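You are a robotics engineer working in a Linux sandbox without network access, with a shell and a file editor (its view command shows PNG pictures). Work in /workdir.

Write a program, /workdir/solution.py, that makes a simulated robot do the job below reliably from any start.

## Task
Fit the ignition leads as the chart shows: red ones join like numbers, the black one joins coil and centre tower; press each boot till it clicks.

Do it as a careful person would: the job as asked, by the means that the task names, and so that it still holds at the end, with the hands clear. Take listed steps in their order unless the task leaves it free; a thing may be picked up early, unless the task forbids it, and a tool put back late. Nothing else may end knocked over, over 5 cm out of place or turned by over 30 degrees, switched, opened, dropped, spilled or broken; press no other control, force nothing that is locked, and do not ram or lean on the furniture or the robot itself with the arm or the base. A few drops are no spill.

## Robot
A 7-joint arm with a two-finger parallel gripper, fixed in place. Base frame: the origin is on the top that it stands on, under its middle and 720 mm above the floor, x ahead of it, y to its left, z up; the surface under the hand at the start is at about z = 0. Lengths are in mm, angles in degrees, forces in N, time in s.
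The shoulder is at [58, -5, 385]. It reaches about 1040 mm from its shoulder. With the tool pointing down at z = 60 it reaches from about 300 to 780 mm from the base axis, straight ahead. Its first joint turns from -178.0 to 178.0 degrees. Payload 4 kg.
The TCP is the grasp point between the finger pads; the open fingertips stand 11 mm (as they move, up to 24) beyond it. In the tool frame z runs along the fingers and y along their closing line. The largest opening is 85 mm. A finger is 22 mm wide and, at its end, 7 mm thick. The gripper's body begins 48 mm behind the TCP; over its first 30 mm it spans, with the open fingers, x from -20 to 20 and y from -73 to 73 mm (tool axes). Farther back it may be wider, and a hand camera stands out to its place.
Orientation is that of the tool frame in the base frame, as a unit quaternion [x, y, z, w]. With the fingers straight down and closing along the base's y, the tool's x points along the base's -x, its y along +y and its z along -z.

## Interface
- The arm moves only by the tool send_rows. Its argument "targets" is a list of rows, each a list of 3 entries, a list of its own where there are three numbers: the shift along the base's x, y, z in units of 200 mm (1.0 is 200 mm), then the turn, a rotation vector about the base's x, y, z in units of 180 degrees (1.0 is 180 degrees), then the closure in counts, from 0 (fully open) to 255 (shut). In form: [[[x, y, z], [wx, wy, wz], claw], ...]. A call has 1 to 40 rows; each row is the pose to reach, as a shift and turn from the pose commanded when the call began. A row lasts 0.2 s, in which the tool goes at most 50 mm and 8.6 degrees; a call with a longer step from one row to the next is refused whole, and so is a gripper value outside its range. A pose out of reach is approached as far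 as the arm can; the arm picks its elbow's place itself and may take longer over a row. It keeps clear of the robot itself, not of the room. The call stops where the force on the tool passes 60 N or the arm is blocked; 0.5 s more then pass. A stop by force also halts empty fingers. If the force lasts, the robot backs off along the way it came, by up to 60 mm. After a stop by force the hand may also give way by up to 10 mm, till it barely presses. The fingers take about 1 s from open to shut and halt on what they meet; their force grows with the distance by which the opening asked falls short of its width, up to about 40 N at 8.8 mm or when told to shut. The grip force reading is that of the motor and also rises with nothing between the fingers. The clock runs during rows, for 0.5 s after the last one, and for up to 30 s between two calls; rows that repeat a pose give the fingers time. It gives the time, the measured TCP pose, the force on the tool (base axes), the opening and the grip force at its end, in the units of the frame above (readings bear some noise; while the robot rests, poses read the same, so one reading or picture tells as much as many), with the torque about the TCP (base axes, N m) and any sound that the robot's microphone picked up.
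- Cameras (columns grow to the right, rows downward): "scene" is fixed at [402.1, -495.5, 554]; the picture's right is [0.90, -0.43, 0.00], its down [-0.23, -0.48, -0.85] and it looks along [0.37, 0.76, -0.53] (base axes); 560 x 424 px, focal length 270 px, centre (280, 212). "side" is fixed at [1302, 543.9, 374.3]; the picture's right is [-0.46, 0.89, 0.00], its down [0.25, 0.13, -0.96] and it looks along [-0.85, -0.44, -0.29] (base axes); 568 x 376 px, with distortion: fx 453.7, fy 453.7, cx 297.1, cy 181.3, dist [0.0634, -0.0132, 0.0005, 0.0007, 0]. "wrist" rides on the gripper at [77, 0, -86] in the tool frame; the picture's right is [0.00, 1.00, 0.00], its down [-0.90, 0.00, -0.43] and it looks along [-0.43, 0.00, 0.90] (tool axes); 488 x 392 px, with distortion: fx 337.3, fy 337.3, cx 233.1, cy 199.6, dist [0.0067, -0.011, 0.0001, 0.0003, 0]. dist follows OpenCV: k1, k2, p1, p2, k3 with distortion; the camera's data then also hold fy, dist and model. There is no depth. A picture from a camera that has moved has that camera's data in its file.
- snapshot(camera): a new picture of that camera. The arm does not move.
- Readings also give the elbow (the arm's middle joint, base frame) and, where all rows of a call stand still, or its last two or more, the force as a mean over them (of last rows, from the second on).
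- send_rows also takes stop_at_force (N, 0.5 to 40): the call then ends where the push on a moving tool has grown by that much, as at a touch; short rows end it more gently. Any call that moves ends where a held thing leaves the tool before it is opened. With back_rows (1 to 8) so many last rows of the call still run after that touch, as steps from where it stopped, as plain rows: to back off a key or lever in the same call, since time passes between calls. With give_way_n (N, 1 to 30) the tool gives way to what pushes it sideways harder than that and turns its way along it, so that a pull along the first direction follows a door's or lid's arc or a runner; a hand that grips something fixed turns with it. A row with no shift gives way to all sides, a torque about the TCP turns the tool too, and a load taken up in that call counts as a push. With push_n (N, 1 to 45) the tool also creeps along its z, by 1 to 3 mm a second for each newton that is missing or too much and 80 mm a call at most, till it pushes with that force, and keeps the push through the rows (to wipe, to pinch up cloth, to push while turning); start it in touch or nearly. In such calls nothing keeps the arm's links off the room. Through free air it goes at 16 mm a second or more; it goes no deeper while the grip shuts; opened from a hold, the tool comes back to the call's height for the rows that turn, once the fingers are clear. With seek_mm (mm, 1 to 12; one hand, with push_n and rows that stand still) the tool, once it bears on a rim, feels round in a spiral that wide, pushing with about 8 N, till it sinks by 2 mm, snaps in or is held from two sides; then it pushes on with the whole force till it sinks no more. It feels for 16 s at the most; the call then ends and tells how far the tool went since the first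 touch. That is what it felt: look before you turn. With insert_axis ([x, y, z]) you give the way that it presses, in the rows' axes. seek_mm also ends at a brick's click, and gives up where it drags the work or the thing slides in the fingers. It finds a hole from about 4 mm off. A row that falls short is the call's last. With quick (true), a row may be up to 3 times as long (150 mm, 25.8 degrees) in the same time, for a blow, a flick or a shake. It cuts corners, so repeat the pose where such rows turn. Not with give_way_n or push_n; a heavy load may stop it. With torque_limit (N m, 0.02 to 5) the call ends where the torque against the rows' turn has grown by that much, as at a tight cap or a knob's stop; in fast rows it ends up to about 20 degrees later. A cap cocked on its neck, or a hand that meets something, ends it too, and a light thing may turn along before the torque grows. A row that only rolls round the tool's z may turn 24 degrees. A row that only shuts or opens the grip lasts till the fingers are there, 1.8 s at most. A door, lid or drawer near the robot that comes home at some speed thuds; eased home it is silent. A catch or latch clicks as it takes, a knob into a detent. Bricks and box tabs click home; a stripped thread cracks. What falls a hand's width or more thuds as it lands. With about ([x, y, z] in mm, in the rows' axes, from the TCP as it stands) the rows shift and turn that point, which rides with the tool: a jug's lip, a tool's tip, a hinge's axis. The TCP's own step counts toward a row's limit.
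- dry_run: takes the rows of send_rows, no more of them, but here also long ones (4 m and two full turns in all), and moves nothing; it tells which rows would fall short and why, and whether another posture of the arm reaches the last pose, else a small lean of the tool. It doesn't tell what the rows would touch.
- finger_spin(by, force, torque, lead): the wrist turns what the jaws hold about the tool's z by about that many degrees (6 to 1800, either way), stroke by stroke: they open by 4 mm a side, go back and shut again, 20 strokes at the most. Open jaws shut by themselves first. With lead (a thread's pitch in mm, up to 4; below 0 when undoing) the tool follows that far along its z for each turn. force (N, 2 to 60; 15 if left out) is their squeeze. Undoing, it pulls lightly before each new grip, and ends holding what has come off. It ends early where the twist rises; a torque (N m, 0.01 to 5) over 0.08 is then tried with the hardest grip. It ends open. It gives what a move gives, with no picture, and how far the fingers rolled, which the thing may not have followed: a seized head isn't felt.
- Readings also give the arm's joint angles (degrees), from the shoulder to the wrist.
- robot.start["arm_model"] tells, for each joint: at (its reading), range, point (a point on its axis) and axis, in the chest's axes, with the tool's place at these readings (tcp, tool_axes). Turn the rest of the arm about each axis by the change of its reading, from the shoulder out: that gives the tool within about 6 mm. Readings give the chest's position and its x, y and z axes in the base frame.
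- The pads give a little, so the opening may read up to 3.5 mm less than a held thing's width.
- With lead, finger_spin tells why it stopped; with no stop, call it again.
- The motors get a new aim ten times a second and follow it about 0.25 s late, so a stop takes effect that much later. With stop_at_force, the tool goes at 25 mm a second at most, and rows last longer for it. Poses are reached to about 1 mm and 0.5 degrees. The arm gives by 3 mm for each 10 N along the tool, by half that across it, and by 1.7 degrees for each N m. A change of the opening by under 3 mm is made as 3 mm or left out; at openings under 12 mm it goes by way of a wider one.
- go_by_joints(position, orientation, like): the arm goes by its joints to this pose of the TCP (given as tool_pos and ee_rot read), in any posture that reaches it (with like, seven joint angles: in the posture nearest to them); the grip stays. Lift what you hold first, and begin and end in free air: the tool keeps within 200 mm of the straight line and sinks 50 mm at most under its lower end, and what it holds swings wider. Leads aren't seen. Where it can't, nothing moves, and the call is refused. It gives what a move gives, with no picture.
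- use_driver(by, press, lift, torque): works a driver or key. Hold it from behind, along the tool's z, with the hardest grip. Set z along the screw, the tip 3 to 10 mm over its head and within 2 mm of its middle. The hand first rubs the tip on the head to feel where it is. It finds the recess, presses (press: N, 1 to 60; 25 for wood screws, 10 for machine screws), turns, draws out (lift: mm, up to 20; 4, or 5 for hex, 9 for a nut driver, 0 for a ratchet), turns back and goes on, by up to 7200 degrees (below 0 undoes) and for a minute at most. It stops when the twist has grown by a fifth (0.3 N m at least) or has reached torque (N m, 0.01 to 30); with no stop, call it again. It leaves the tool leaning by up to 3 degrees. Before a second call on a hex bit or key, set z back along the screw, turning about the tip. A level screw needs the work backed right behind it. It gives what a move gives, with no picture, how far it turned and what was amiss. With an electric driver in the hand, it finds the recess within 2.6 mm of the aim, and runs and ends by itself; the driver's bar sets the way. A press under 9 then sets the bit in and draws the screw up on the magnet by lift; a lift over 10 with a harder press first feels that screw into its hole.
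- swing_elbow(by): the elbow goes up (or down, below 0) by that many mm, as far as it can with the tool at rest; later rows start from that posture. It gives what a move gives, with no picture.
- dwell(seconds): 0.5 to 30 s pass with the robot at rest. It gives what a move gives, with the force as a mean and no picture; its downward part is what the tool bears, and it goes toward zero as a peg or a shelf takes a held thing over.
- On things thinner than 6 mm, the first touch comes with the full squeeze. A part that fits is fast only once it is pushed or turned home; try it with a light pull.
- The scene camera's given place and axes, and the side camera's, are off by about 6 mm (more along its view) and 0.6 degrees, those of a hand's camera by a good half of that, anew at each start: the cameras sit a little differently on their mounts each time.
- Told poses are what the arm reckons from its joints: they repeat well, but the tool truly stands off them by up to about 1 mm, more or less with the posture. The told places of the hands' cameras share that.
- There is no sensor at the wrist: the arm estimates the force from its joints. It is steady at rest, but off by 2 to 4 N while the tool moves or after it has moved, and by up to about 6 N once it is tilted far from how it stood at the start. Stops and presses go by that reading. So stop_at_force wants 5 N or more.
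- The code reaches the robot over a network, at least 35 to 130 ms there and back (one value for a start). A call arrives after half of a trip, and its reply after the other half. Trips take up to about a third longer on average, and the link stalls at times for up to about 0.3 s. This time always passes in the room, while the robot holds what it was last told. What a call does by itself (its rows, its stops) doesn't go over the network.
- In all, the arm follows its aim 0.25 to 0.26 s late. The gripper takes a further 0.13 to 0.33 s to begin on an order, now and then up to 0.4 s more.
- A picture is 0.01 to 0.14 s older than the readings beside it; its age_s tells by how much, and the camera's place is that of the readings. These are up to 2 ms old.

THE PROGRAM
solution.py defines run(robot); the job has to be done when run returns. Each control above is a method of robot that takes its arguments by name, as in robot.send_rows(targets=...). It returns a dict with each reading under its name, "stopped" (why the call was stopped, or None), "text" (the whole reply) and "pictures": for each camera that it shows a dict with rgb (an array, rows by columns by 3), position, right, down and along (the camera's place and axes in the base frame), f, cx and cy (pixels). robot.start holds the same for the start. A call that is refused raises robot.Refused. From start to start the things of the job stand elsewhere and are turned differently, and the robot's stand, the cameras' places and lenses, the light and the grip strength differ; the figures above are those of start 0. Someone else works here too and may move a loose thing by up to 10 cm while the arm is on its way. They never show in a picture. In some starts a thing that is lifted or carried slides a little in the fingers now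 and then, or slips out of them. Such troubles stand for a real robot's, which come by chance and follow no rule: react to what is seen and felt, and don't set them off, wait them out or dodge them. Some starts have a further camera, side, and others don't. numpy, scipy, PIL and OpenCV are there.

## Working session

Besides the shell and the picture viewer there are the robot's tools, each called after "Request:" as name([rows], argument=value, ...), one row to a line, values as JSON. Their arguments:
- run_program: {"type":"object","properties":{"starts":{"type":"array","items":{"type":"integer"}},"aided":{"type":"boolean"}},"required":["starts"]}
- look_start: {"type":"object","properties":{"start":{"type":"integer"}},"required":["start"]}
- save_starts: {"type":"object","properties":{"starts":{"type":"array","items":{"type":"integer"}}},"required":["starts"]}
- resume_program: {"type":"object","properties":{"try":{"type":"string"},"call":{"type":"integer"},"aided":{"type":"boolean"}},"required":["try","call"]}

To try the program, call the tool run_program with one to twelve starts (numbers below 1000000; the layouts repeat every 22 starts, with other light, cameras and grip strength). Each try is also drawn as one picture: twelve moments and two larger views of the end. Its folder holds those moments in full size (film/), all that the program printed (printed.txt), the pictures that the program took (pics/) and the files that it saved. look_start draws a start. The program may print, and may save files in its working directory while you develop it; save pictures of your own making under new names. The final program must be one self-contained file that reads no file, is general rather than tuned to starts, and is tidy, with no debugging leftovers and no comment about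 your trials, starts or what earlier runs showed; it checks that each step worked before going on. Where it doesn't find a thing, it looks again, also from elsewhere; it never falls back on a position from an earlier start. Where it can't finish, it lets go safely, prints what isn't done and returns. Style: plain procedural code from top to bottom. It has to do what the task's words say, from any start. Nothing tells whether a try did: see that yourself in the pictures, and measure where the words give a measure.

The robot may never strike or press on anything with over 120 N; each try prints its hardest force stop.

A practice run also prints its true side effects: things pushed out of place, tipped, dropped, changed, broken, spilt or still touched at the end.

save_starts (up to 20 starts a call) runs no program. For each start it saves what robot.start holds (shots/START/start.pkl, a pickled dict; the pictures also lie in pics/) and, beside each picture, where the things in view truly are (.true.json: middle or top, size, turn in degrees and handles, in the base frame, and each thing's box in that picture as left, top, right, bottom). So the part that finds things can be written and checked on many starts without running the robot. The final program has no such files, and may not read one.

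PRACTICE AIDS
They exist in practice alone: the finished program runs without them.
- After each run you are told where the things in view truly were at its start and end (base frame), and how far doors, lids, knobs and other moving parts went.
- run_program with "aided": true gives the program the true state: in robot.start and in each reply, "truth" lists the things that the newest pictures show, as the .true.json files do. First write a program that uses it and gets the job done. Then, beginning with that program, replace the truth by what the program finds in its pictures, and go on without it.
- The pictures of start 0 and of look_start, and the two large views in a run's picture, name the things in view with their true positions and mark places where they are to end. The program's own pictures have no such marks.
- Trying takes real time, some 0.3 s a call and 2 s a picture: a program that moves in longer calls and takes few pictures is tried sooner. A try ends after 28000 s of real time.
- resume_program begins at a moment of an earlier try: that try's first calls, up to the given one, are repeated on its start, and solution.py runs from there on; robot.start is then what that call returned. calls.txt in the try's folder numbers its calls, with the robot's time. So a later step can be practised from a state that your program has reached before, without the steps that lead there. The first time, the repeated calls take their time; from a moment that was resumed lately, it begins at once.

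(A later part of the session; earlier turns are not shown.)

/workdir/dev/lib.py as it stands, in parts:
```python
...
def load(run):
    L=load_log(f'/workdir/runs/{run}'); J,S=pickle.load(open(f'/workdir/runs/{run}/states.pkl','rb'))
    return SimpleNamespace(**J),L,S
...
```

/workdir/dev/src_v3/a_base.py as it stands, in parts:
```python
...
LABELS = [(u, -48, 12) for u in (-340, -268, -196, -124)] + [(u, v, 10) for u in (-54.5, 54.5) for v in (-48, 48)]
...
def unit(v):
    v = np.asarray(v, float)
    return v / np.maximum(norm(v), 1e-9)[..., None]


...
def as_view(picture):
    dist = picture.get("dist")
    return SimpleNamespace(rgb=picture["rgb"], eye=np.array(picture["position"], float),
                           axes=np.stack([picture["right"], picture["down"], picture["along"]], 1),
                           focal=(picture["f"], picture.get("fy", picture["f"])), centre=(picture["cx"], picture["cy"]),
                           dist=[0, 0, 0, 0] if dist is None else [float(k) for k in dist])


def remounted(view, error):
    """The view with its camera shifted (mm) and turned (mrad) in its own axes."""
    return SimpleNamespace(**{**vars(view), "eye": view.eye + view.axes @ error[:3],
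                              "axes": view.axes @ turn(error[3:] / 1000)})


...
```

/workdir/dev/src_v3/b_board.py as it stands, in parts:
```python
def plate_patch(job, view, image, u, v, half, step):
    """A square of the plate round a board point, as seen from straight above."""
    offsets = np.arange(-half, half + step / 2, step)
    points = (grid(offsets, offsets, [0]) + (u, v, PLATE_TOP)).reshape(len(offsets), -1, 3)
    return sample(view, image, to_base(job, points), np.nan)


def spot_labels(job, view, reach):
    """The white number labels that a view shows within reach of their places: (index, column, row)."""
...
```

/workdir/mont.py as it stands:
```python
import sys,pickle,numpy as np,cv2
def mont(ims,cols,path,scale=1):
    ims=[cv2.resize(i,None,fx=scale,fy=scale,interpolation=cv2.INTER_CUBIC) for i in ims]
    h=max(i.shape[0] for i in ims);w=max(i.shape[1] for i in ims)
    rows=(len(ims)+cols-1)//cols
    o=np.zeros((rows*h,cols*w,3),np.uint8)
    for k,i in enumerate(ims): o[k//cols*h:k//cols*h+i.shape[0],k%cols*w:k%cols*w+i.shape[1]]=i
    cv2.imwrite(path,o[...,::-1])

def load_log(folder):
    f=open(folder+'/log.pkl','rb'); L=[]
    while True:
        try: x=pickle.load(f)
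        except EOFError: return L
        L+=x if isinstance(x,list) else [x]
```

View /workdir/m.png

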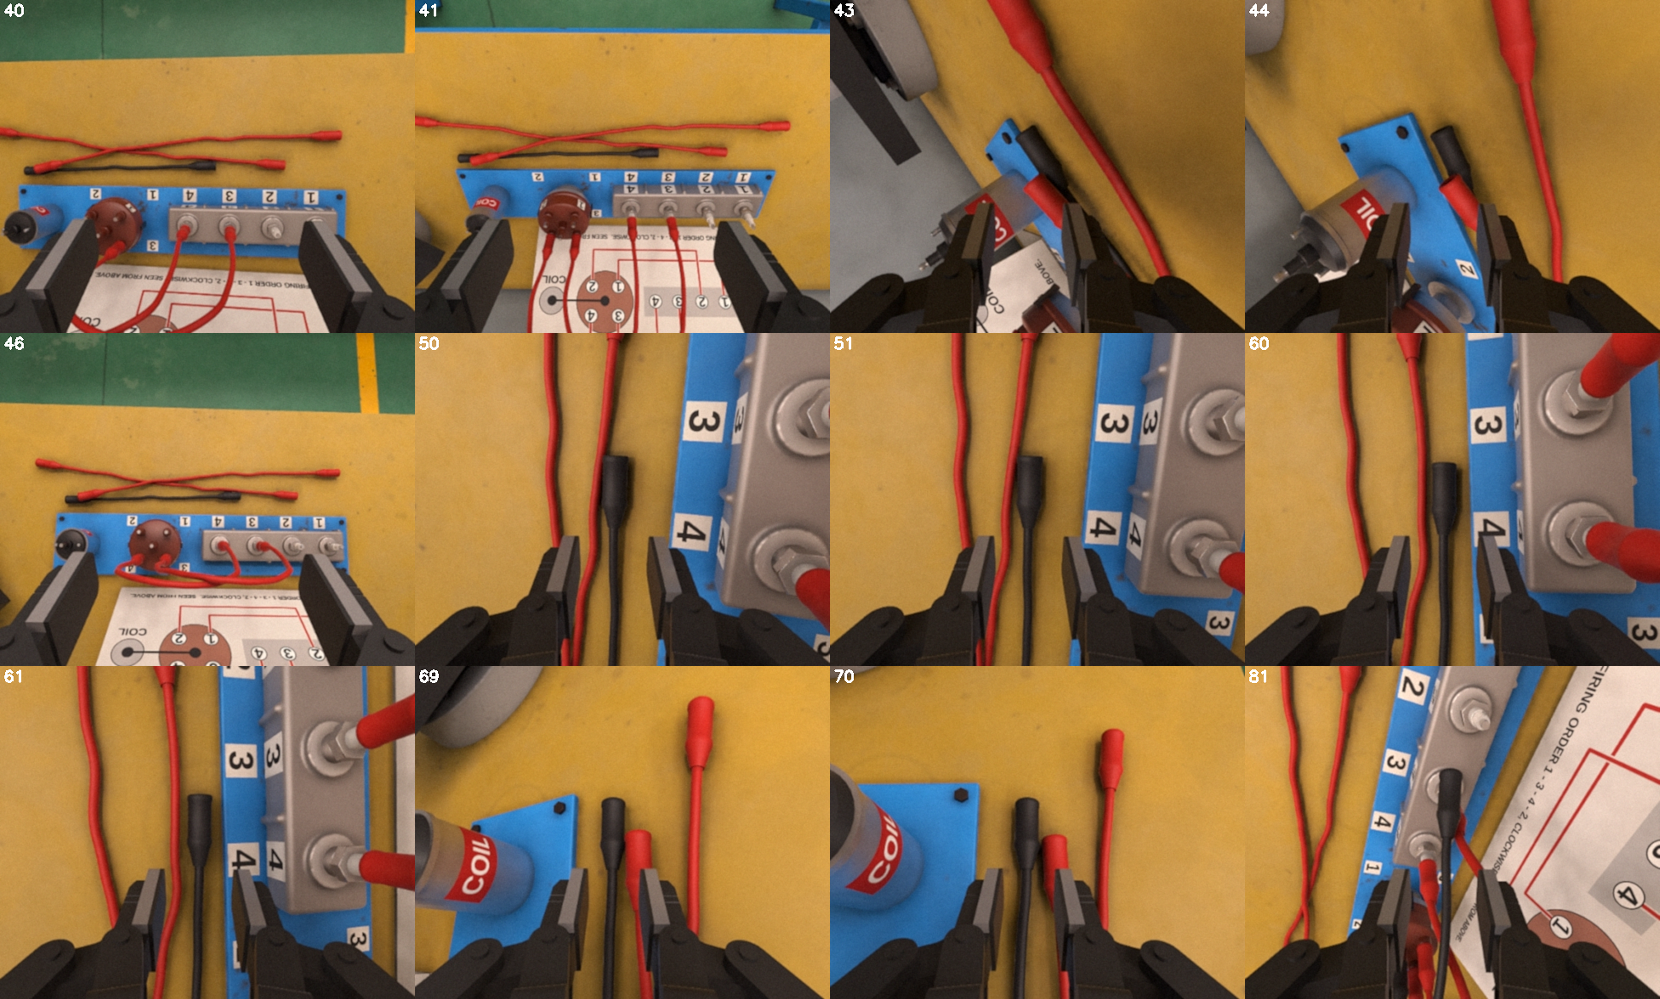

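```bash
cd /workdir && export OMP_NUM_THREADS=1 OPENBLAS_NUM_THREADS=1 && head -22 runs/017_start18/dev.txt | cut -c1-170 | grep -vE "above|press"; echo; grep -vE "is_bare|^        red|above" runs/017_start21/dev.txt | sed 's/; the commanded pose.*got//; s/the force on the tool changed by as much as was asked/FORCE/' | awk '($1>30&&$1<100)||($1>360&&$1<600)' | cut -c1-170; grep -B2 -A6 "115.5 take" runs/017_start9/dev.txt | cut -c1-170; python - <<'E'
import sys; sys.path[:0]=['dev','.']
from mont import *
ims=[]
for run,ids in (('017_start21',[9,13,57,58,64,65,82,83]),('017_start9',[16,20,21,23])):
    L=load_log('runs/'+run)
    for k in ids:
        im=L[k]['rgb'].copy(); im=cv2.resize(im,(488,392)); cv2.putText(im,run[9:]+':'+str(k),(4,18),0,.6,(255,255,255),2); ims.append(im)
mont(ims,4,'m.png',.85)
E
```

```text
  27.1 calibrate [pic 6, cpu 0.4] True [ 370.6 -237.1    0. ] 134.99 [-0.1 -0.1  0.4  1.5  1.5 -6.4]
  39.8 read_scene [pic 10, cpu 2.7] scene 0 high 284
        red -5  0.96 [ 257. -167.    8.] z0.00 |  0.94 [-293. -104.    8.] z0.00
        red 2  0.95 [ 208. -257.    8.] z0.00 |  0.94 [-345. -263.    8.] z0.00
        red 4  0.94 [-429. -221.    8.] z0.00 |  0.93 [ 125. -207.    8.] z0.00
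        red 22  0.93 [-387. -158.    8.] z0.00 |  0.80 [162. -93.  25.] z0.11
        black 50  0.88 [-171. -103.    8.] z0.00 |  0.83 [189. -89.   8.] z-0.41
  39.8 plan_fit [pic 10, cpu 0.5] plug 4 mouth [-345. -263.    8.] slant 45 roll 0 depth 6.5 open 30 head 80 trail -37 e0 long 0 grasp 0.0 cost 0.4
  52.5 look_closely [pic 12, cpu 0.2] True score 0.90 moved [-0.7  0.2  0. ] open 30 err [-1.   0.7  0.5] tilt 90 true 90
  57.1 take [pic 12, cpu 0.0] True w 16.8 miss [0.8 0.4 0.2] held [ 8.3 -0.  33.9] 45.0
  97.6 read_scene [pic 17, cpu 2.8] scene 1 high 579
        red -360 plug 4 0.80 [-124.   -0.   75.] z-1.00 |  0.97 [ 170. -240.    7.] z-0.61
        red -5  0.95 [ 257. -167.    8.] z0.00 |  0.94 [-293. -105.    8.] z0.00
        red 0  0.95 [ 125. -207.    8.] z0.00 |  0.95 [-428. -221.    8.] z0.00
        red 26  0.94 [-387. -158.    8.] z0.00 |  0.76 [162. -93.  25.] z0.12
        black 76  0.87 [-171. -103.    8.] z0.00 |  0.78 [187. -89.   7.] z-0.60
  97.6 plan_fit [pic 17, cpu 0.1] tower 4 mouth [ 170. -240.    7.] slant 45 roll -36 depth 6.5 open 30 head 50 trail -171 e0 long 0 grasp 0.8 cost 13.0
 110.9 look_closely [pic 20, cpu 0.3] True score 0.92 moved [-0.2 -0.  -0. ] open 30 err [0.3 0.4 0.1] tilt 52 true 53
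 115.9 take [pic 20, cpu 0.0] True w 16.8 miss [-0.   0.3  0.2] held [ 9.3 -0.  33.6] 45.0

  38.0 read_scene [pic 10, cpu 3.9] scene 0 high 883
  38.0 plan_fit [pic 10, cpu 0.6] plug 4 mouth [-303.  -94.    8.] slant 45 roll -0 depth 6.5 open 30 head 80 trail -34 e0 long 0 grasp 5.0 cost 5.3
  54.0 look_closely [pic 13, cpu 0.3] True score 0.69 moved [0.9 0.8 0. ] open 30 err [-0.4  1.1 -0.5] tilt 90 true 89
  57.3   ! stopped in row 4: FORCE [] [0.4 2.1 3. ] [  60.2   75.5   41.4   96.4  -36.1   73.9 -144.6] [-270.9  -99.7   28.9]
  61.6 draw_aside [pic 13, cpu 0.0] [ 0.2  1.  -0. ]
  62.6 take [pic 13, cpu 0.0] False w 20.4 miss [ 2.3 -0.6 -3.4] held 0.0 0.0
  69.3 put_back [pic 13, cpu 0.0] 
  84.1 read_scene [pic 17, cpu 3.9] scene 1 high 837
  84.1 plan_fit [pic 17, cpu 0.6] plug 4 mouth [-433. -252.    8.] slant 45 roll -0 depth 6.5 open 30 head 70 trail -42 e0 long 0 grasp 0.4 cost 7.4
 373.2 read_scene [pic 55, cpu 4.6] scene 6 high 1866
 373.2 plan_fit [pic 55, cpu 0.2] coil mouth [-223.  -10.  106.] slant 25 roll 35 depth 6.5 open 30 head 80 trail 180 e0 long 0 grasp 4.9 cost 8.5
 388.7 look_closely [pic 58, cpu 0.4] True score 0.92 moved [ 0.7  0.1 -0.8] open 30 err [-0.7 -0.  -0.5] tilt 36 true 37
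 393.4 take [pic 58, cpu 0.0] False w 7.2 miss [-0.   0.3  0. ] held [16.6 -0.  28.5] 25.3
 399.3 put_back [pic 58, cpu 0.0] 
 413.2 read_scene [pic 62, cpu 4.3] scene 7 high 2153
 413.2 plan_fit [pic 62, cpu 0.2] coil mouth [-233.   -9.   88.] slant 45 roll 39 depth 6.5 open 26 head 80 trail 180 e0 long 0 grasp 3.3 cost 6.8
 427.7 look_closely [pic 65, cpu 0.4] True score 0.96 moved [-0.5  0.5  0.6] open 26 err [-1.3 -0.4 -1. ] tilt 43 true 42
 432.4 take [pic 65, cpu 0.0] True w 18.0 miss [ 0.9 -0.   0. ] held [ 8.4 -0.  33.9] 44.8
 440.2   ! stopped in row 6: the held thing left the tool; the commanded pose is now the measured one [] [-1.6  2.4 -0.9] [ 27.7  57.   16.7  84.9 -43.   82.4 -60.7] [-96
 443.3 put_back [pic 65, cpu 0.0] 
 456.5 read_scene [pic 69, cpu 4.6] scene 8 high 2240
 456.5 plan_fit [pic 69, cpu 0.2] coil mouth [-217.  -17.   68.] slant 35 roll 27 depth 6.5 open 30 head 80 trail 180 e0 long 0 grasp 3.3 cost 11.6
 471.3 read_scene [pic 72, cpu 7.3] scene 9 high 3649
 471.3 plan_fit [pic 72, cpu 0.4] coil mouth [-217.  -18.   69.] slant 35 roll 34 depth 6.5 open 30 head 80 trail 180 e0 long 0 grasp 4.5 cost 10.3
 490.1 look_closely [pic 75, cpu 0.5] True score 0.81 moved [2.9 0.4 1.4] open 23 err [-0.2 -0.3 -0.9] tilt 35 true 35
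 496.0 take [pic 75, cpu 0.0] True w 17.6 miss [ 0.2 -0.1 -0.3] held [12.5 -0.  32. ] 35.1
 522.5 press [pic 76, cpu 0.0] home 3.1:-1,-1,0 6.9:1,0,2 9.3:1,1,3 12.9:0,0,5 14.5:0,0,8 15.4:-3,-2,12 16.5:-1,-4,18 20.3:-2,-3,16*
 542.2 read_scene [pic 80, cpu 3.0] scene 10 high 1620
 542.2 plan_fit [pic 80, cpu 0.5] plug 2 mouth [-304.  -84.    8.] slant 45 roll -0 depth 6.5 open 30 head 100 trail -17 e0 long 0 grasp 2.4 cost 4.0
 557.1 look_closely [pic 83, cpu 0.5] True score 0.67 moved [ 1.1  0.1 -0. ] open 30 err [-0.2  0.3 -0.5] tilt 90 true 91
 566.2 take [pic 83, cpu 0.0] False w 19.9 miss [-0.2 -0.7 -0.4] held [ 9.6  0.  33.9] 45.3
 572.1 put_back [pic 83, cpu 0.0] 
 588.6 read_scene [pic 87, cpu 4.4] scene 11 high 1633
 588.6 plan_fit [pic 87, cpu 0.5] plug 2 mouth [-302.  -82.   12.] slant 45 roll 24 depth 6.5 open 30 head 100 trail -17 e0 long 0 grasp 9.4 cost 10.0
  96.4 plan_fit [pic 18, cpu 0.1] tower 4 mouth [ 193. -142.    6.] slant 35 roll -30 depth 6.5 open 30 head 140 trail -171 e0 long 0 grasp 11.9 cost 24.1
 109.4 look_closely [pic 21, cpu 0.3] True score 0.73 moved [ 0.6 -0.5 -0.2] open 23 err [0.7 0.9 0.4] tilt 41 true 42
 115.5 take [pic 21, cpu 0.0] False w 0.0 miss [ 0.6 -0.2 -0.3] held [12.   0.  31.6] 35.1
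 118.6 put_back [pic 21, cpu 0.0] 
 132.3 read_scene [pic 25, cpu 3.0] scene 2 high 584
        red -332 plug 4 0.80 [-124.    0.   75.] z-1.00 |  0.78 [ 198. -133.    7.] z-0.69
        red -8  0.96 [-402. -245.    8.] z0.00 |  0.95 [ 150. -202.    8.] z0.00
        red -7  0.95 [-299. -272.    8.] z0.00 |  0.95 [ 254. -261.    8.] z0.00
        red -2  0.95 [-326. -184.    8.] z0.00 |  0.91 [ 226. -148.    8.] z0.00
```

View /workdir/m.png

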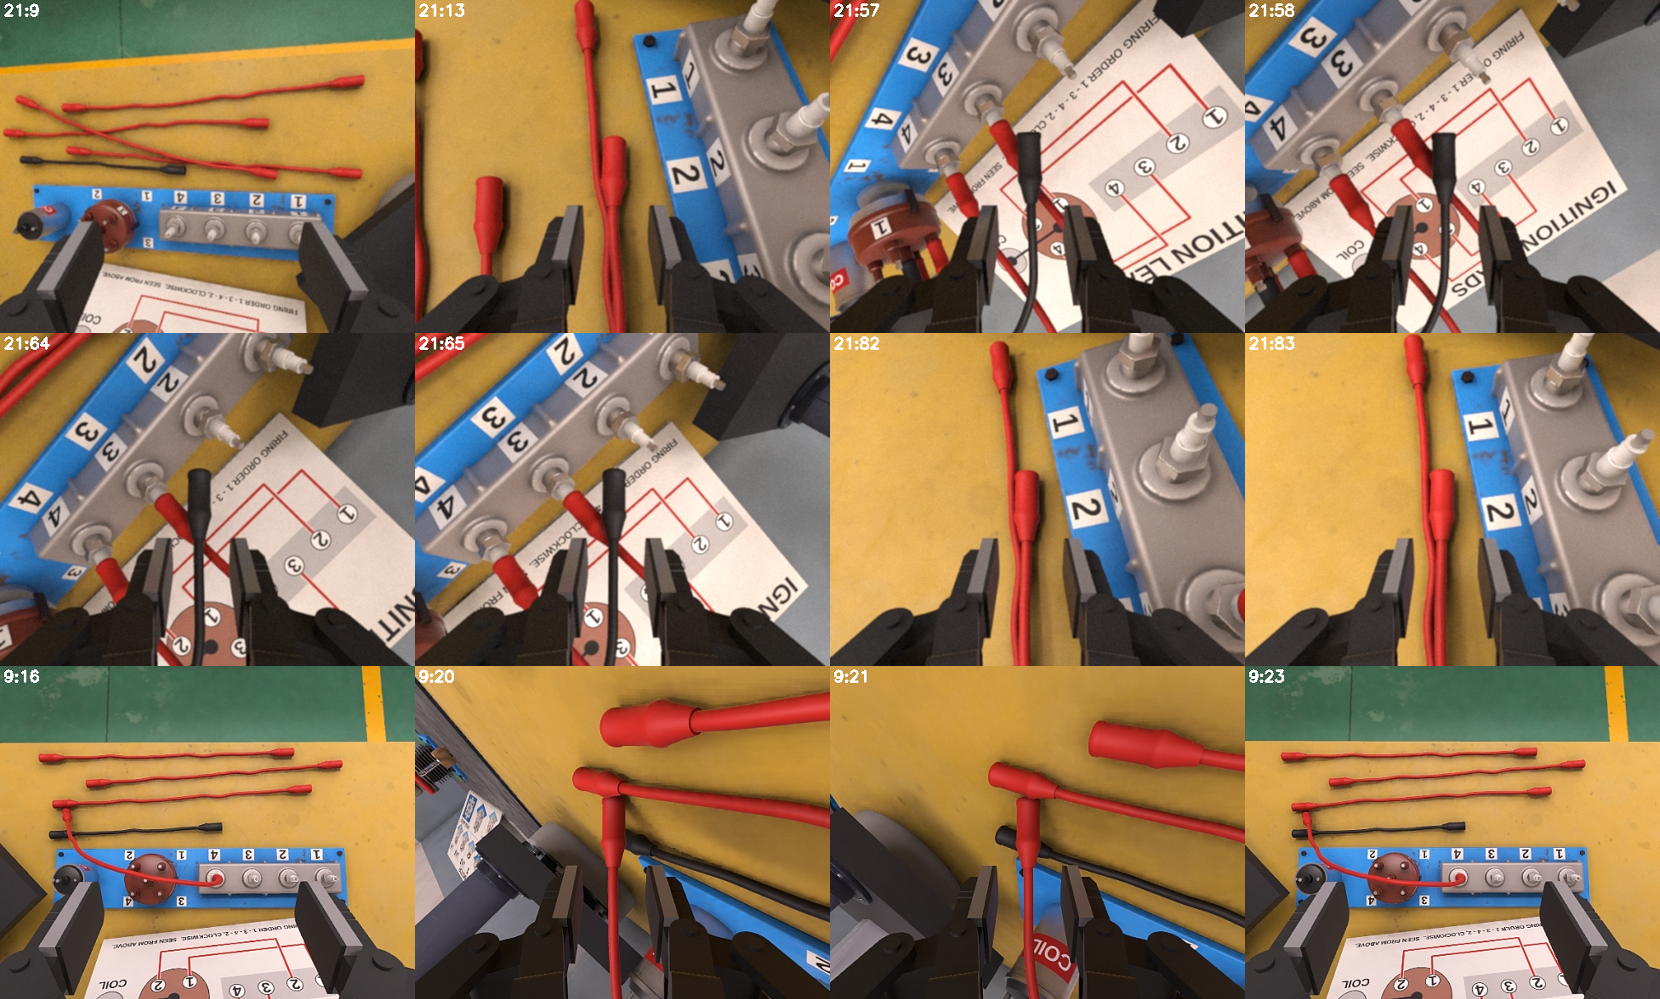

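```bash
cd /workdir && export OMP_NUM_THREADS=1 OPENBLAS_NUM_THREADS=1 && cat dev/t10.py; cd dev && python t10.py "[('016_start1',[4]),('017_start13',[6,7]),('016_start20',[0])]" 1 2>&1 | cut -c1-200; grep -B3 -A2 "468.7" ../runs/017_start13/dev.txt | cut -c1-170; awk '$2>455 && $2<480' ../runs/017_start13/calls.txt | tr '\n' ';'
```

```text
from lib import *
for run,ks in eval(sys.argv[1]):
    job,L,S=load(run); print(run); SS=[x for x in S if x['kind']=='scene']; job.arm.limits[1,0]=-25; job.misses=dict.fromkeys(PAIRS,0)
    for k in ks:
        if k>=len(SS): break
        V=views_of(job,L,SS[k]); sc=read_scene(job,V); t=time.process_time()
        plan,_=plan_next(job,sc,next_pair(job))
        print('  %d %.1fs %s'%(k,time.process_time()-t,plan and show(job,plan)))
        if plan and len(sys.argv)>2: breakdown(job,sc,plan)
016_start1
  4 0.4s centre tower mouth [-126. -101.    8.] slant 25 roll 0 depth 6.5 open 30 head 110 trail -165 e1 long 0 grasp 14.0 cost 18.2
     leg 0 [ -36. -101.  213.] hand 3.3 rigid 0.0 arm 288 low 261 room 15 [ -6.  24.  25. 130. -34.   5.  16.]
     leg 1 [ -65. -101.  100.] hand 6.0 rigid 0.0 arm 169 low 260 room 15 [-29.  43.  -2. 128. -30. -17.  14.]
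     leg 2 [ -99. -101.   47.] hand 6.1 rigid 0.0 arm 115 low 275 room 18 [-32.  53.  -4. 121. -28. -20.  13.]
     leg 3 [ -99. -101.   27.] hand 0.4 rigid 0.0 arm 96 low 297 room 24 [-33.  56.  -5. 120. -27. -23.  13.]
     leg 4 [ -99. -101.  110.] hand 3.2 rigid 0.0 arm 109 low 286 room 23 [-27.  43.   2. 122. -32. -10.  16.]
     leg 5 [ -23. -130.  200.] hand 4.2 rigid 0.0 arm 177 low 268 room 17 [   8.   30.   47.  128.  -70.   23. -115.]
     leg 6 [  -8. -113.  191.] hand 0.5 rigid 0.0 arm 282 low 269 room -11 [  46.   72.   82.  118.  -46.   42. -186.]
     leg 7 [ 12. -91. 179.] hand 0.0 rigid 0.0 arm 329 low 319 room -49 [  45.   97.   89.  100.  -36.   71. -224.]
     leg 8 [ 27. -74. 170.] hand 0.0 rigid 0.0 arm 289 low 257 room -72 [  53.  107.   94.  110.  -47.   67. -247.]
     leg 9 [  6. -18. 170.] hand 0.0 rigid 0.0 arm 271 low 256 room -71 [  47.  107.   92.  116.  -52.   58. -240.]
     leg 10 [  6. -18. 129.] hand 0.0 rigid 0.0 arm 241 low 230 room -69 [  48.  111.   88.  114.  -55.   58. -244.]
     leg 11 [ 24. -67. 146.] hand 0.0 rigid 0.0 arm 248 low 233 room -74 [  52.  109.   91.  110.  -49.   66. -249.]
     leg 12 [  46. -127.  196.] hand 0.0 rigid 0.0 arm 280 low 249 room -76 [  56.  104.   97.  105.  -41.   75. -251.]
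017_start13
  6 0.3s plug 2 mouth [-434. -165.    8.] slant 45 roll 0 depth 6.5 open 30 head 90 trail -20 e0 long 0 grasp 0.0 cost 0.0
     leg 0 [-297. -159.  182.] hand 0.0 rigid 0.0 arm 218 low 246 room 29 [ 18.  47.   1. 102. -39. -17.  27.]
     leg 1 [-347. -162.   83.] hand 0.0 rigid 0.0 arm 135 low 325 room 44 [ 14.  63.  -3.  90. -34. -20.  25.]
     leg 2 [-403. -164.   46.] hand 0.0 rigid 0.0 arm 94 low 298 room 55 [ 16.  71.   2.  75. -38. -12.  27.]
     leg 3 [-403. -164.   26.] hand 0.0 rigid 0.0 arm 87 low 283 room 53 [ 15.  73.   1.  74. -37. -14.  27.]
     leg 4 [-403. -164.  110.] hand 0.0 rigid 0.0 arm 91 low 293 room 55 [ 19.  63.   8.  78. -42.  -6.  27.]
     leg 5 [-322. -130.  146.] hand 0.0 rigid 0.0 arm 143 low 343 room 54 [ 41.  71.  48.  56. -17.  55.  40.]
     leg 6 [-268.  -78.  170.] hand 0.0 rigid 0.0 arm 204 low 348 room 30 [36. 78. 46. 37. -2. 87. 73.]
     leg 7 [-268.  -18.  170.] hand 0.0 rigid 0.0 arm 175 low 351 room 32 [34. 75. 46. 47. -1. 78. 77.]
     leg 8 [-268.  -18.  105.] hand 0.0 rigid 0.0 arm 161 low 352 room 40 [34. 81. 45. 46. -2. 74. 74.]
     leg 9 [-268.  -64.  135.] hand 0.0 rigid 0.0 arm 169 low 355 room 34 [35. 80. 45. 39. -2. 83. 72.]
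     leg 10 [-268. -113.  205.] hand 0.0 rigid 0.0 arm 196 low 354 room 21 [35. 78. 46. 27. -2. 96. 73.]
  7 0.1s tower 2 mouth [  76. -149.    6.] slant 45 roll -34 depth 6.5 open 30 head 60 trail 175 e0 long 0 grasp 0.8 cost 2.0
     leg 0 [ -14. -201.  208.] hand 0.0 rigid 0.0 arm 284 low 265 room 24 [ 39.  55.  21.  69. -10.  93.  95.]
     leg 1 [  19. -178.  101.] hand 0.0 rigid 0.0 arm 229 low 340 room 26 [ 39.  61.  20.  80. -12.  76.  96.]
     leg 2 [  56. -169.   45.] hand 0.0 rigid 0.0 arm 207 low 342 room 43 [ 40.  64.  19.  88. -14.  65.  97.]
     leg 3 [  56. -152.   35.] hand 0.0 rigid 0.0 arm 194 low 344 room 53 [ 39.  65.  19.  89. -13.  63.  98.]
     leg 4 [  56. -152.  110.] hand 0.0 rigid 0.0 arm 199 low 341 room 47 [ 40.  56.  20.  91. -11.  70.  98.]
     leg 5 [  13. -130.  146.] hand 0.0 rigid 0.0 arm 235 low 341 room 38 [ 49.  60.  35.  84. -11.  79.  67.]
     leg 6 [-15. -90. 170.] hand 0.0 rigid 0.0 arm 260 low 342 room 36 [52. 64. 45. 82. -9. 81. 50.]
     leg 7 [ 15. -38. 170.] hand 0.2 rigid 0.0 arm 246 low 333 room 38 [52. 60. 47. 93. -8. 72. 53.]
     leg 8 [ 15. -38. 124.] hand 0.1 rigid 0.0 arm 224 low 338 room 46 [ 51.  65.  45.  93. -10.  68.  52.]
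     leg 9 [ -9. -79. 154.] hand 0.0 rigid 0.0 arm 230 low 344 room 39 [ 52.  64.  45.  84. -10.  78.  50.]
     leg 10 [ -33. -121.  224.] hand 0.0 rigid 0.0 arm 256 low 335 room 25 [52. 61. 46. 73. -8. 92. 50.]
016_start20
  0 0.6s tower 4 mouth [ 291. -143.    8.] slant 55 roll -12 depth 4.5 open 30 head 130 trail -107 e0 long 0 grasp -79.1 cost -9.1
     leg 0 [ 153. -218.  160.] hand 0.0 rigid 0.0 arm 254 low 339 room 11 [  1.  70.   6.  60. -17. 106. 157.]
     leg 1 [ 204. -190.   71.] hand 0.0 rigid 0.0 arm 196 low 346 room 13 [  3.  74.   5.  72. -18.  90. 159.]
     leg 2 [ 263. -162.   45.] hand 7.9 rigid 0.0 arm 180 low 337 room 14 [  5.  73.   4.  85. -19.  78. 161.]
     leg 3 [ 262. -158.   26.] hand 7.0 rigid 0.0 arm 165 low 322 room 13 [  5.  75.   4.  84. -19.  77. 162.]
     leg 4 [ 262. -158.  110.] hand 10.5 rigid 0.0 arm 173 low 330 room 13 [  5.  65.   4.  89. -18.  82. 160.]
     leg 5 [ 149. -130.  146.] hand 0.2 rigid 0.0 arm 235 low 337 room 17 [ 29.  47.  32. 105. -11.  58. 117.]
     leg 6 [ 73. -36. 170.] hand 9.0 rigid 0.0 arm 359 low 272 room 17 [ 46.  48.  56. 128.  -8.  24.  91.]
     leg 7 [ 35.  10. 170.] hand 0.0 rigid 0.0 arm 358 low 267 room 15 [ 36.  47.  54. 130.  -5.  17.  97.]
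     leg 8 [ 35.  10. 127.] hand 0.0 rigid 0.0 arm 319 low 268 room 15 [ 32.  53.  48. 130.  -8.  10.  96.]
     leg 9 [ 62. -23. 162.] hand 0.4 rigid 0.0 arm 331 low 270 room 15 [ 43.  49.  54. 129.  -8.  20.  93.]
     leg 10 [ 88. -53. 240.] hand 0.0 rigid 0.0 arm 378 low 249 room 16 [ 57.  40.  66. 125.  -2.  38.  90.]
 440.0 take [pic 60, cpu 0.0] True w 16.5 miss [0.5 0.2 0. ] held [ 8.7 -0.  33.8] 45.0
 450.0   above [pic 61]  w 16.8 true-model centre [ 1.7 -1.   0.9] tilt 1
 461.0 press [pic 61, cpu 0.0] home 3.3:0,0,1 6.1:1,0,3 8.3:1,1,7 11.9:0,1,7 12.6:-3,1,12 13.8:-2,0,16 18.8:0,0,15*
 468.7   ! None ['out of reach, approached as far as the arm can: row 4 (row 4: joint 4 at its end (1 is at the shoulder); short by 24.0 mm and 0.0 degrees)'] [-1.2  0.  
 484.0 is_bare [pic 65, cpu 0.0] plug 2 None
 484.0 read_scene [pic 65, cpu 2.7] scene 7 high 1287
292 455.1 s send_rows;293 456.2 s send_rows;294 457.4 s send_rows;295 458.6 s send_rows;296 459.8 s send_rows;297 461.0 s send_rows;298 462.0 s send_rows;299 463.4 s send_rows;300 466.4 s send_rows;301 468.7 s send_rows;302 471.0 s send_rows;303 472.6 s send_rows;304 475.5 s go_by_joints;305 477.3 s send_rows;306 477.4 s snapshot;307 479.3 s send_rows;308 479.4 s snapshot;
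```

```bash
cd /workdir && export OMP_NUM_THREADS=1 OPENBLAS_NUM_THREADS=1 && cat > dev/t19.py <<'E'
from lib import *
from scipy.optimize import linear_sum_assignment
import itertools
rows=[]
for run in sorted(glob.glob('/workdir/runs/01[467]_start*')):
    try: job,L,S=load(run.split('/')[-1])
    except Exception: continue
    V=[remounted(as_view(p),job.mount_error) for p in L[:7]]
    marks=[[] for _ in LABELS]
    for view in V:
        for k,_,_ in spot_labels(job,view,2):
            u,v,half=LABELS[k]
            patch=plate_patch(job,view,view.rgb.min(2).astype(np.float32),u,v,0.8*half,half/12.5)
            marks[k].append(unit(patch.ravel()-patch.mean()))
    n=[len(m) for m in marks]
    M=np.array([unit(np.mean(m,0)) if m else np.zeros(441) for m in marks])
    sc=M[4:]@M[:4].T
    tot=sorted([(sum(sc[i,p[i]] for i in range(4)),p) for p in itertools.permutations(range(4))])[::-1]
    print(run[-11:],n,tot[0][1],'%.2f next %.2f'%(tot[0][0],tot[1][0]),np.round([sc[i,tot[0][1][i]] for i in range(4)],2).tolist())
    rows.append(np.concatenate([np.uint8(np.clip(200+1200*m.reshape(21,21),0,255)) for m in M],0))
cv2.imwrite('/workdir/m.png',cv2.resize(np.concatenate(rows,1),None,fx=2,fy=2))
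E
cd dev && python t19.py
```

```text
/014_start0 [4, 5, 7, 7, 7, 4, 5, 1] (0, 2, 1, 3) 3.80 next 3.39 [0.98, 0.89, 0.99, 0.95]
014_start10 [4, 5, 7, 7, 7, 4, 5, 0] (0, 2, 1, 3) 2.83 next 2.58 [0.99, 0.9, 0.95, 0.0]
014_start11 [4, 5, 7, 7, 7, 4, 5, 1] (0, 2, 1, 3) 3.78 next 3.36 [0.95, 0.89, 0.99, 0.95]
014_start12 [4, 6, 7, 0, 6, 4, 6, 1] (3, 0, 1, 2) 2.33 next 2.29 [0.0, 0.76, 0.98, 0.6]
014_start15 [4, 6, 7, 7, 7, 4, 5, 0] (0, 2, 1, 3) 2.87 next 2.55 [0.98, 0.9, 0.99, 0.0]
014_start19 [4, 5, 7, 7, 7, 4, 6, 1] (0, 2, 1, 3) 3.84 next 3.40 [0.98, 0.94, 0.99, 0.93]
/014_start2 [4, 5, 7, 7, 7, 4, 5, 1] (0, 2, 1, 3) 3.70 next 3.29 [0.97, 0.91, 0.99, 0.83]
/014_start6 [4, 6, 7, 7, 7, 4, 5, 1] (0, 2, 1, 3) 3.77 next 3.38 [0.95, 0.88, 0.99, 0.95]
/014_start7 [4, 5, 7, 7, 7, 4, 5, 1] (0, 2, 1, 3) 3.80 next 3.37 [0.98, 0.92, 0.99, 0.91]
/016_start0 [4, 5, 7, 7, 7, 4, 5, 1] (0, 2, 1, 3) 3.80 next 3.39 [0.97, 0.9, 0.99, 0.94]
/016_start1 [4, 6, 7, 7, 7, 4, 5, 1] (0, 2, 1, 3) 3.78 next 3.39 [0.98, 0.92, 0.98, 0.89]
016_start10 [4, 6, 7, 7, 7, 4, 5, 0] (0, 2, 1, 3) 2.84 next 2.57 [0.98, 0.91, 0.95, 0.0]
016_start11 [4, 5, 7, 7, 7, 4, 5, 1] (0, 2, 1, 3) 3.82 next 3.41 [0.96, 0.94, 0.98, 0.94]
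016_start12 [4, 6, 7, 0, 7, 4, 6, 1] (3, 0, 1, 2) 2.33 next 2.27 [0.0, 0.76, 0.98, 0.59]
016_start15 [4, 7, 7, 7, 7, 4, 5, 0] (0, 2, 1, 3) 2.84 next 2.52 [0.95, 0.9, 0.99, 0.0]
016_start19 [4, 5, 7, 7, 7, 4, 6, 1] (0, 2, 1, 3) 3.74 next 3.30 [0.98, 0.93, 0.99, 0.84]
/016_start2 [4, 5, 7, 7, 7, 4, 5, 1] (0, 2, 1, 3) 3.73 next 3.33 [0.97, 0.89, 0.99, 0.89]
016_start20 [4, 5, 7, 7, 7, 3, 5, 1] (0, 2, 1, 3) 3.83 next 3.35 [0.98, 0.94, 0.99, 0.91]
/016_start4 [4, 6, 7, 7, 7, 4, 5, 1] (0, 2, 1, 3) 3.83 next 3.39 [0.98, 0.94, 0.99, 0.92]
/016_start6 [4, 6, 7, 7, 7, 4, 5, 1] (0, 2, 1, 3) 3.76 next 3.35 [0.95, 0.89, 0.98, 0.94]
/016_start7 [4, 6, 7, 7, 7, 4, 5, 1] (0, 2, 1, 3) 3.77 next 3.33 [0.97, 0.93, 0.99, 0.88]
/017_start0 [4, 5, 7, 7, 7, 4, 5, 1] (0, 2, 1, 3) 3.80 next 3.38 [0.96, 0.9, 0.99, 0.95]
017_start13 [4, 6, 7, 7, 7, 4, 5, 1] (0, 2, 1, 3) 3.80 next 3.37 [0.97, 0.93, 0.99, 0.91]
017_start14 [4, 6, 7, 7, 7, 4, 5, 0] (0, 2, 1, 3) 2.84 next 2.56 [0.98, 0.89, 0.97, 0.0]
017_start16 [4, 5, 7, 7, 7, 4, 5, 0] (0, 2, 1, 3) 2.88 next 2.50 [0.97, 0.93, 0.98, 0.0]
017_start17 [4, 6, 7, 7, 7, 4, 5, 1] (0, 2, 1, 3) 3.79 next 3.36 [0.96, 0.92, 0.99, 0.92]
017_start18 [4, 6, 7, 7, 7, 4, 5, 1] (0, 2, 1, 3) 3.76 next 3.38 [0.97, 0.91, 0.99, 0.89]
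017_start21 [4, 5, 7, 7, 7, 4, 5, 0] (0, 2, 1, 3) 2.84 next 2.62 [0.97, 0.89, 0.98, 0.0]
/017_start3 [4, 6, 7, 7, 7, 4, 5, 1] (0, 2, 1, 3) 3.68 next 3.25 [0.97, 0.89, 0.98, 0.84]
/017_start5 [4, 6, 7, 7, 7, 4, 5, 0] (0, 2, 1, 3) 2.86 next 2.58 [0.98, 0.9, 0.98, 0.0]
/017_start8 [4, 6, 7, 7, 7, 4, 5, 1] (0, 2, 1, 3) 3.80 next 3.36 [0.99, 0.92, 0.98, 0.91]
/017_start9 [4, 6, 7, 7, 7, 3, 5, 1] (0, 2, 1, 3) 3.82 next 3.33 [0.96, 0.96, 0.99, 0.92]
```

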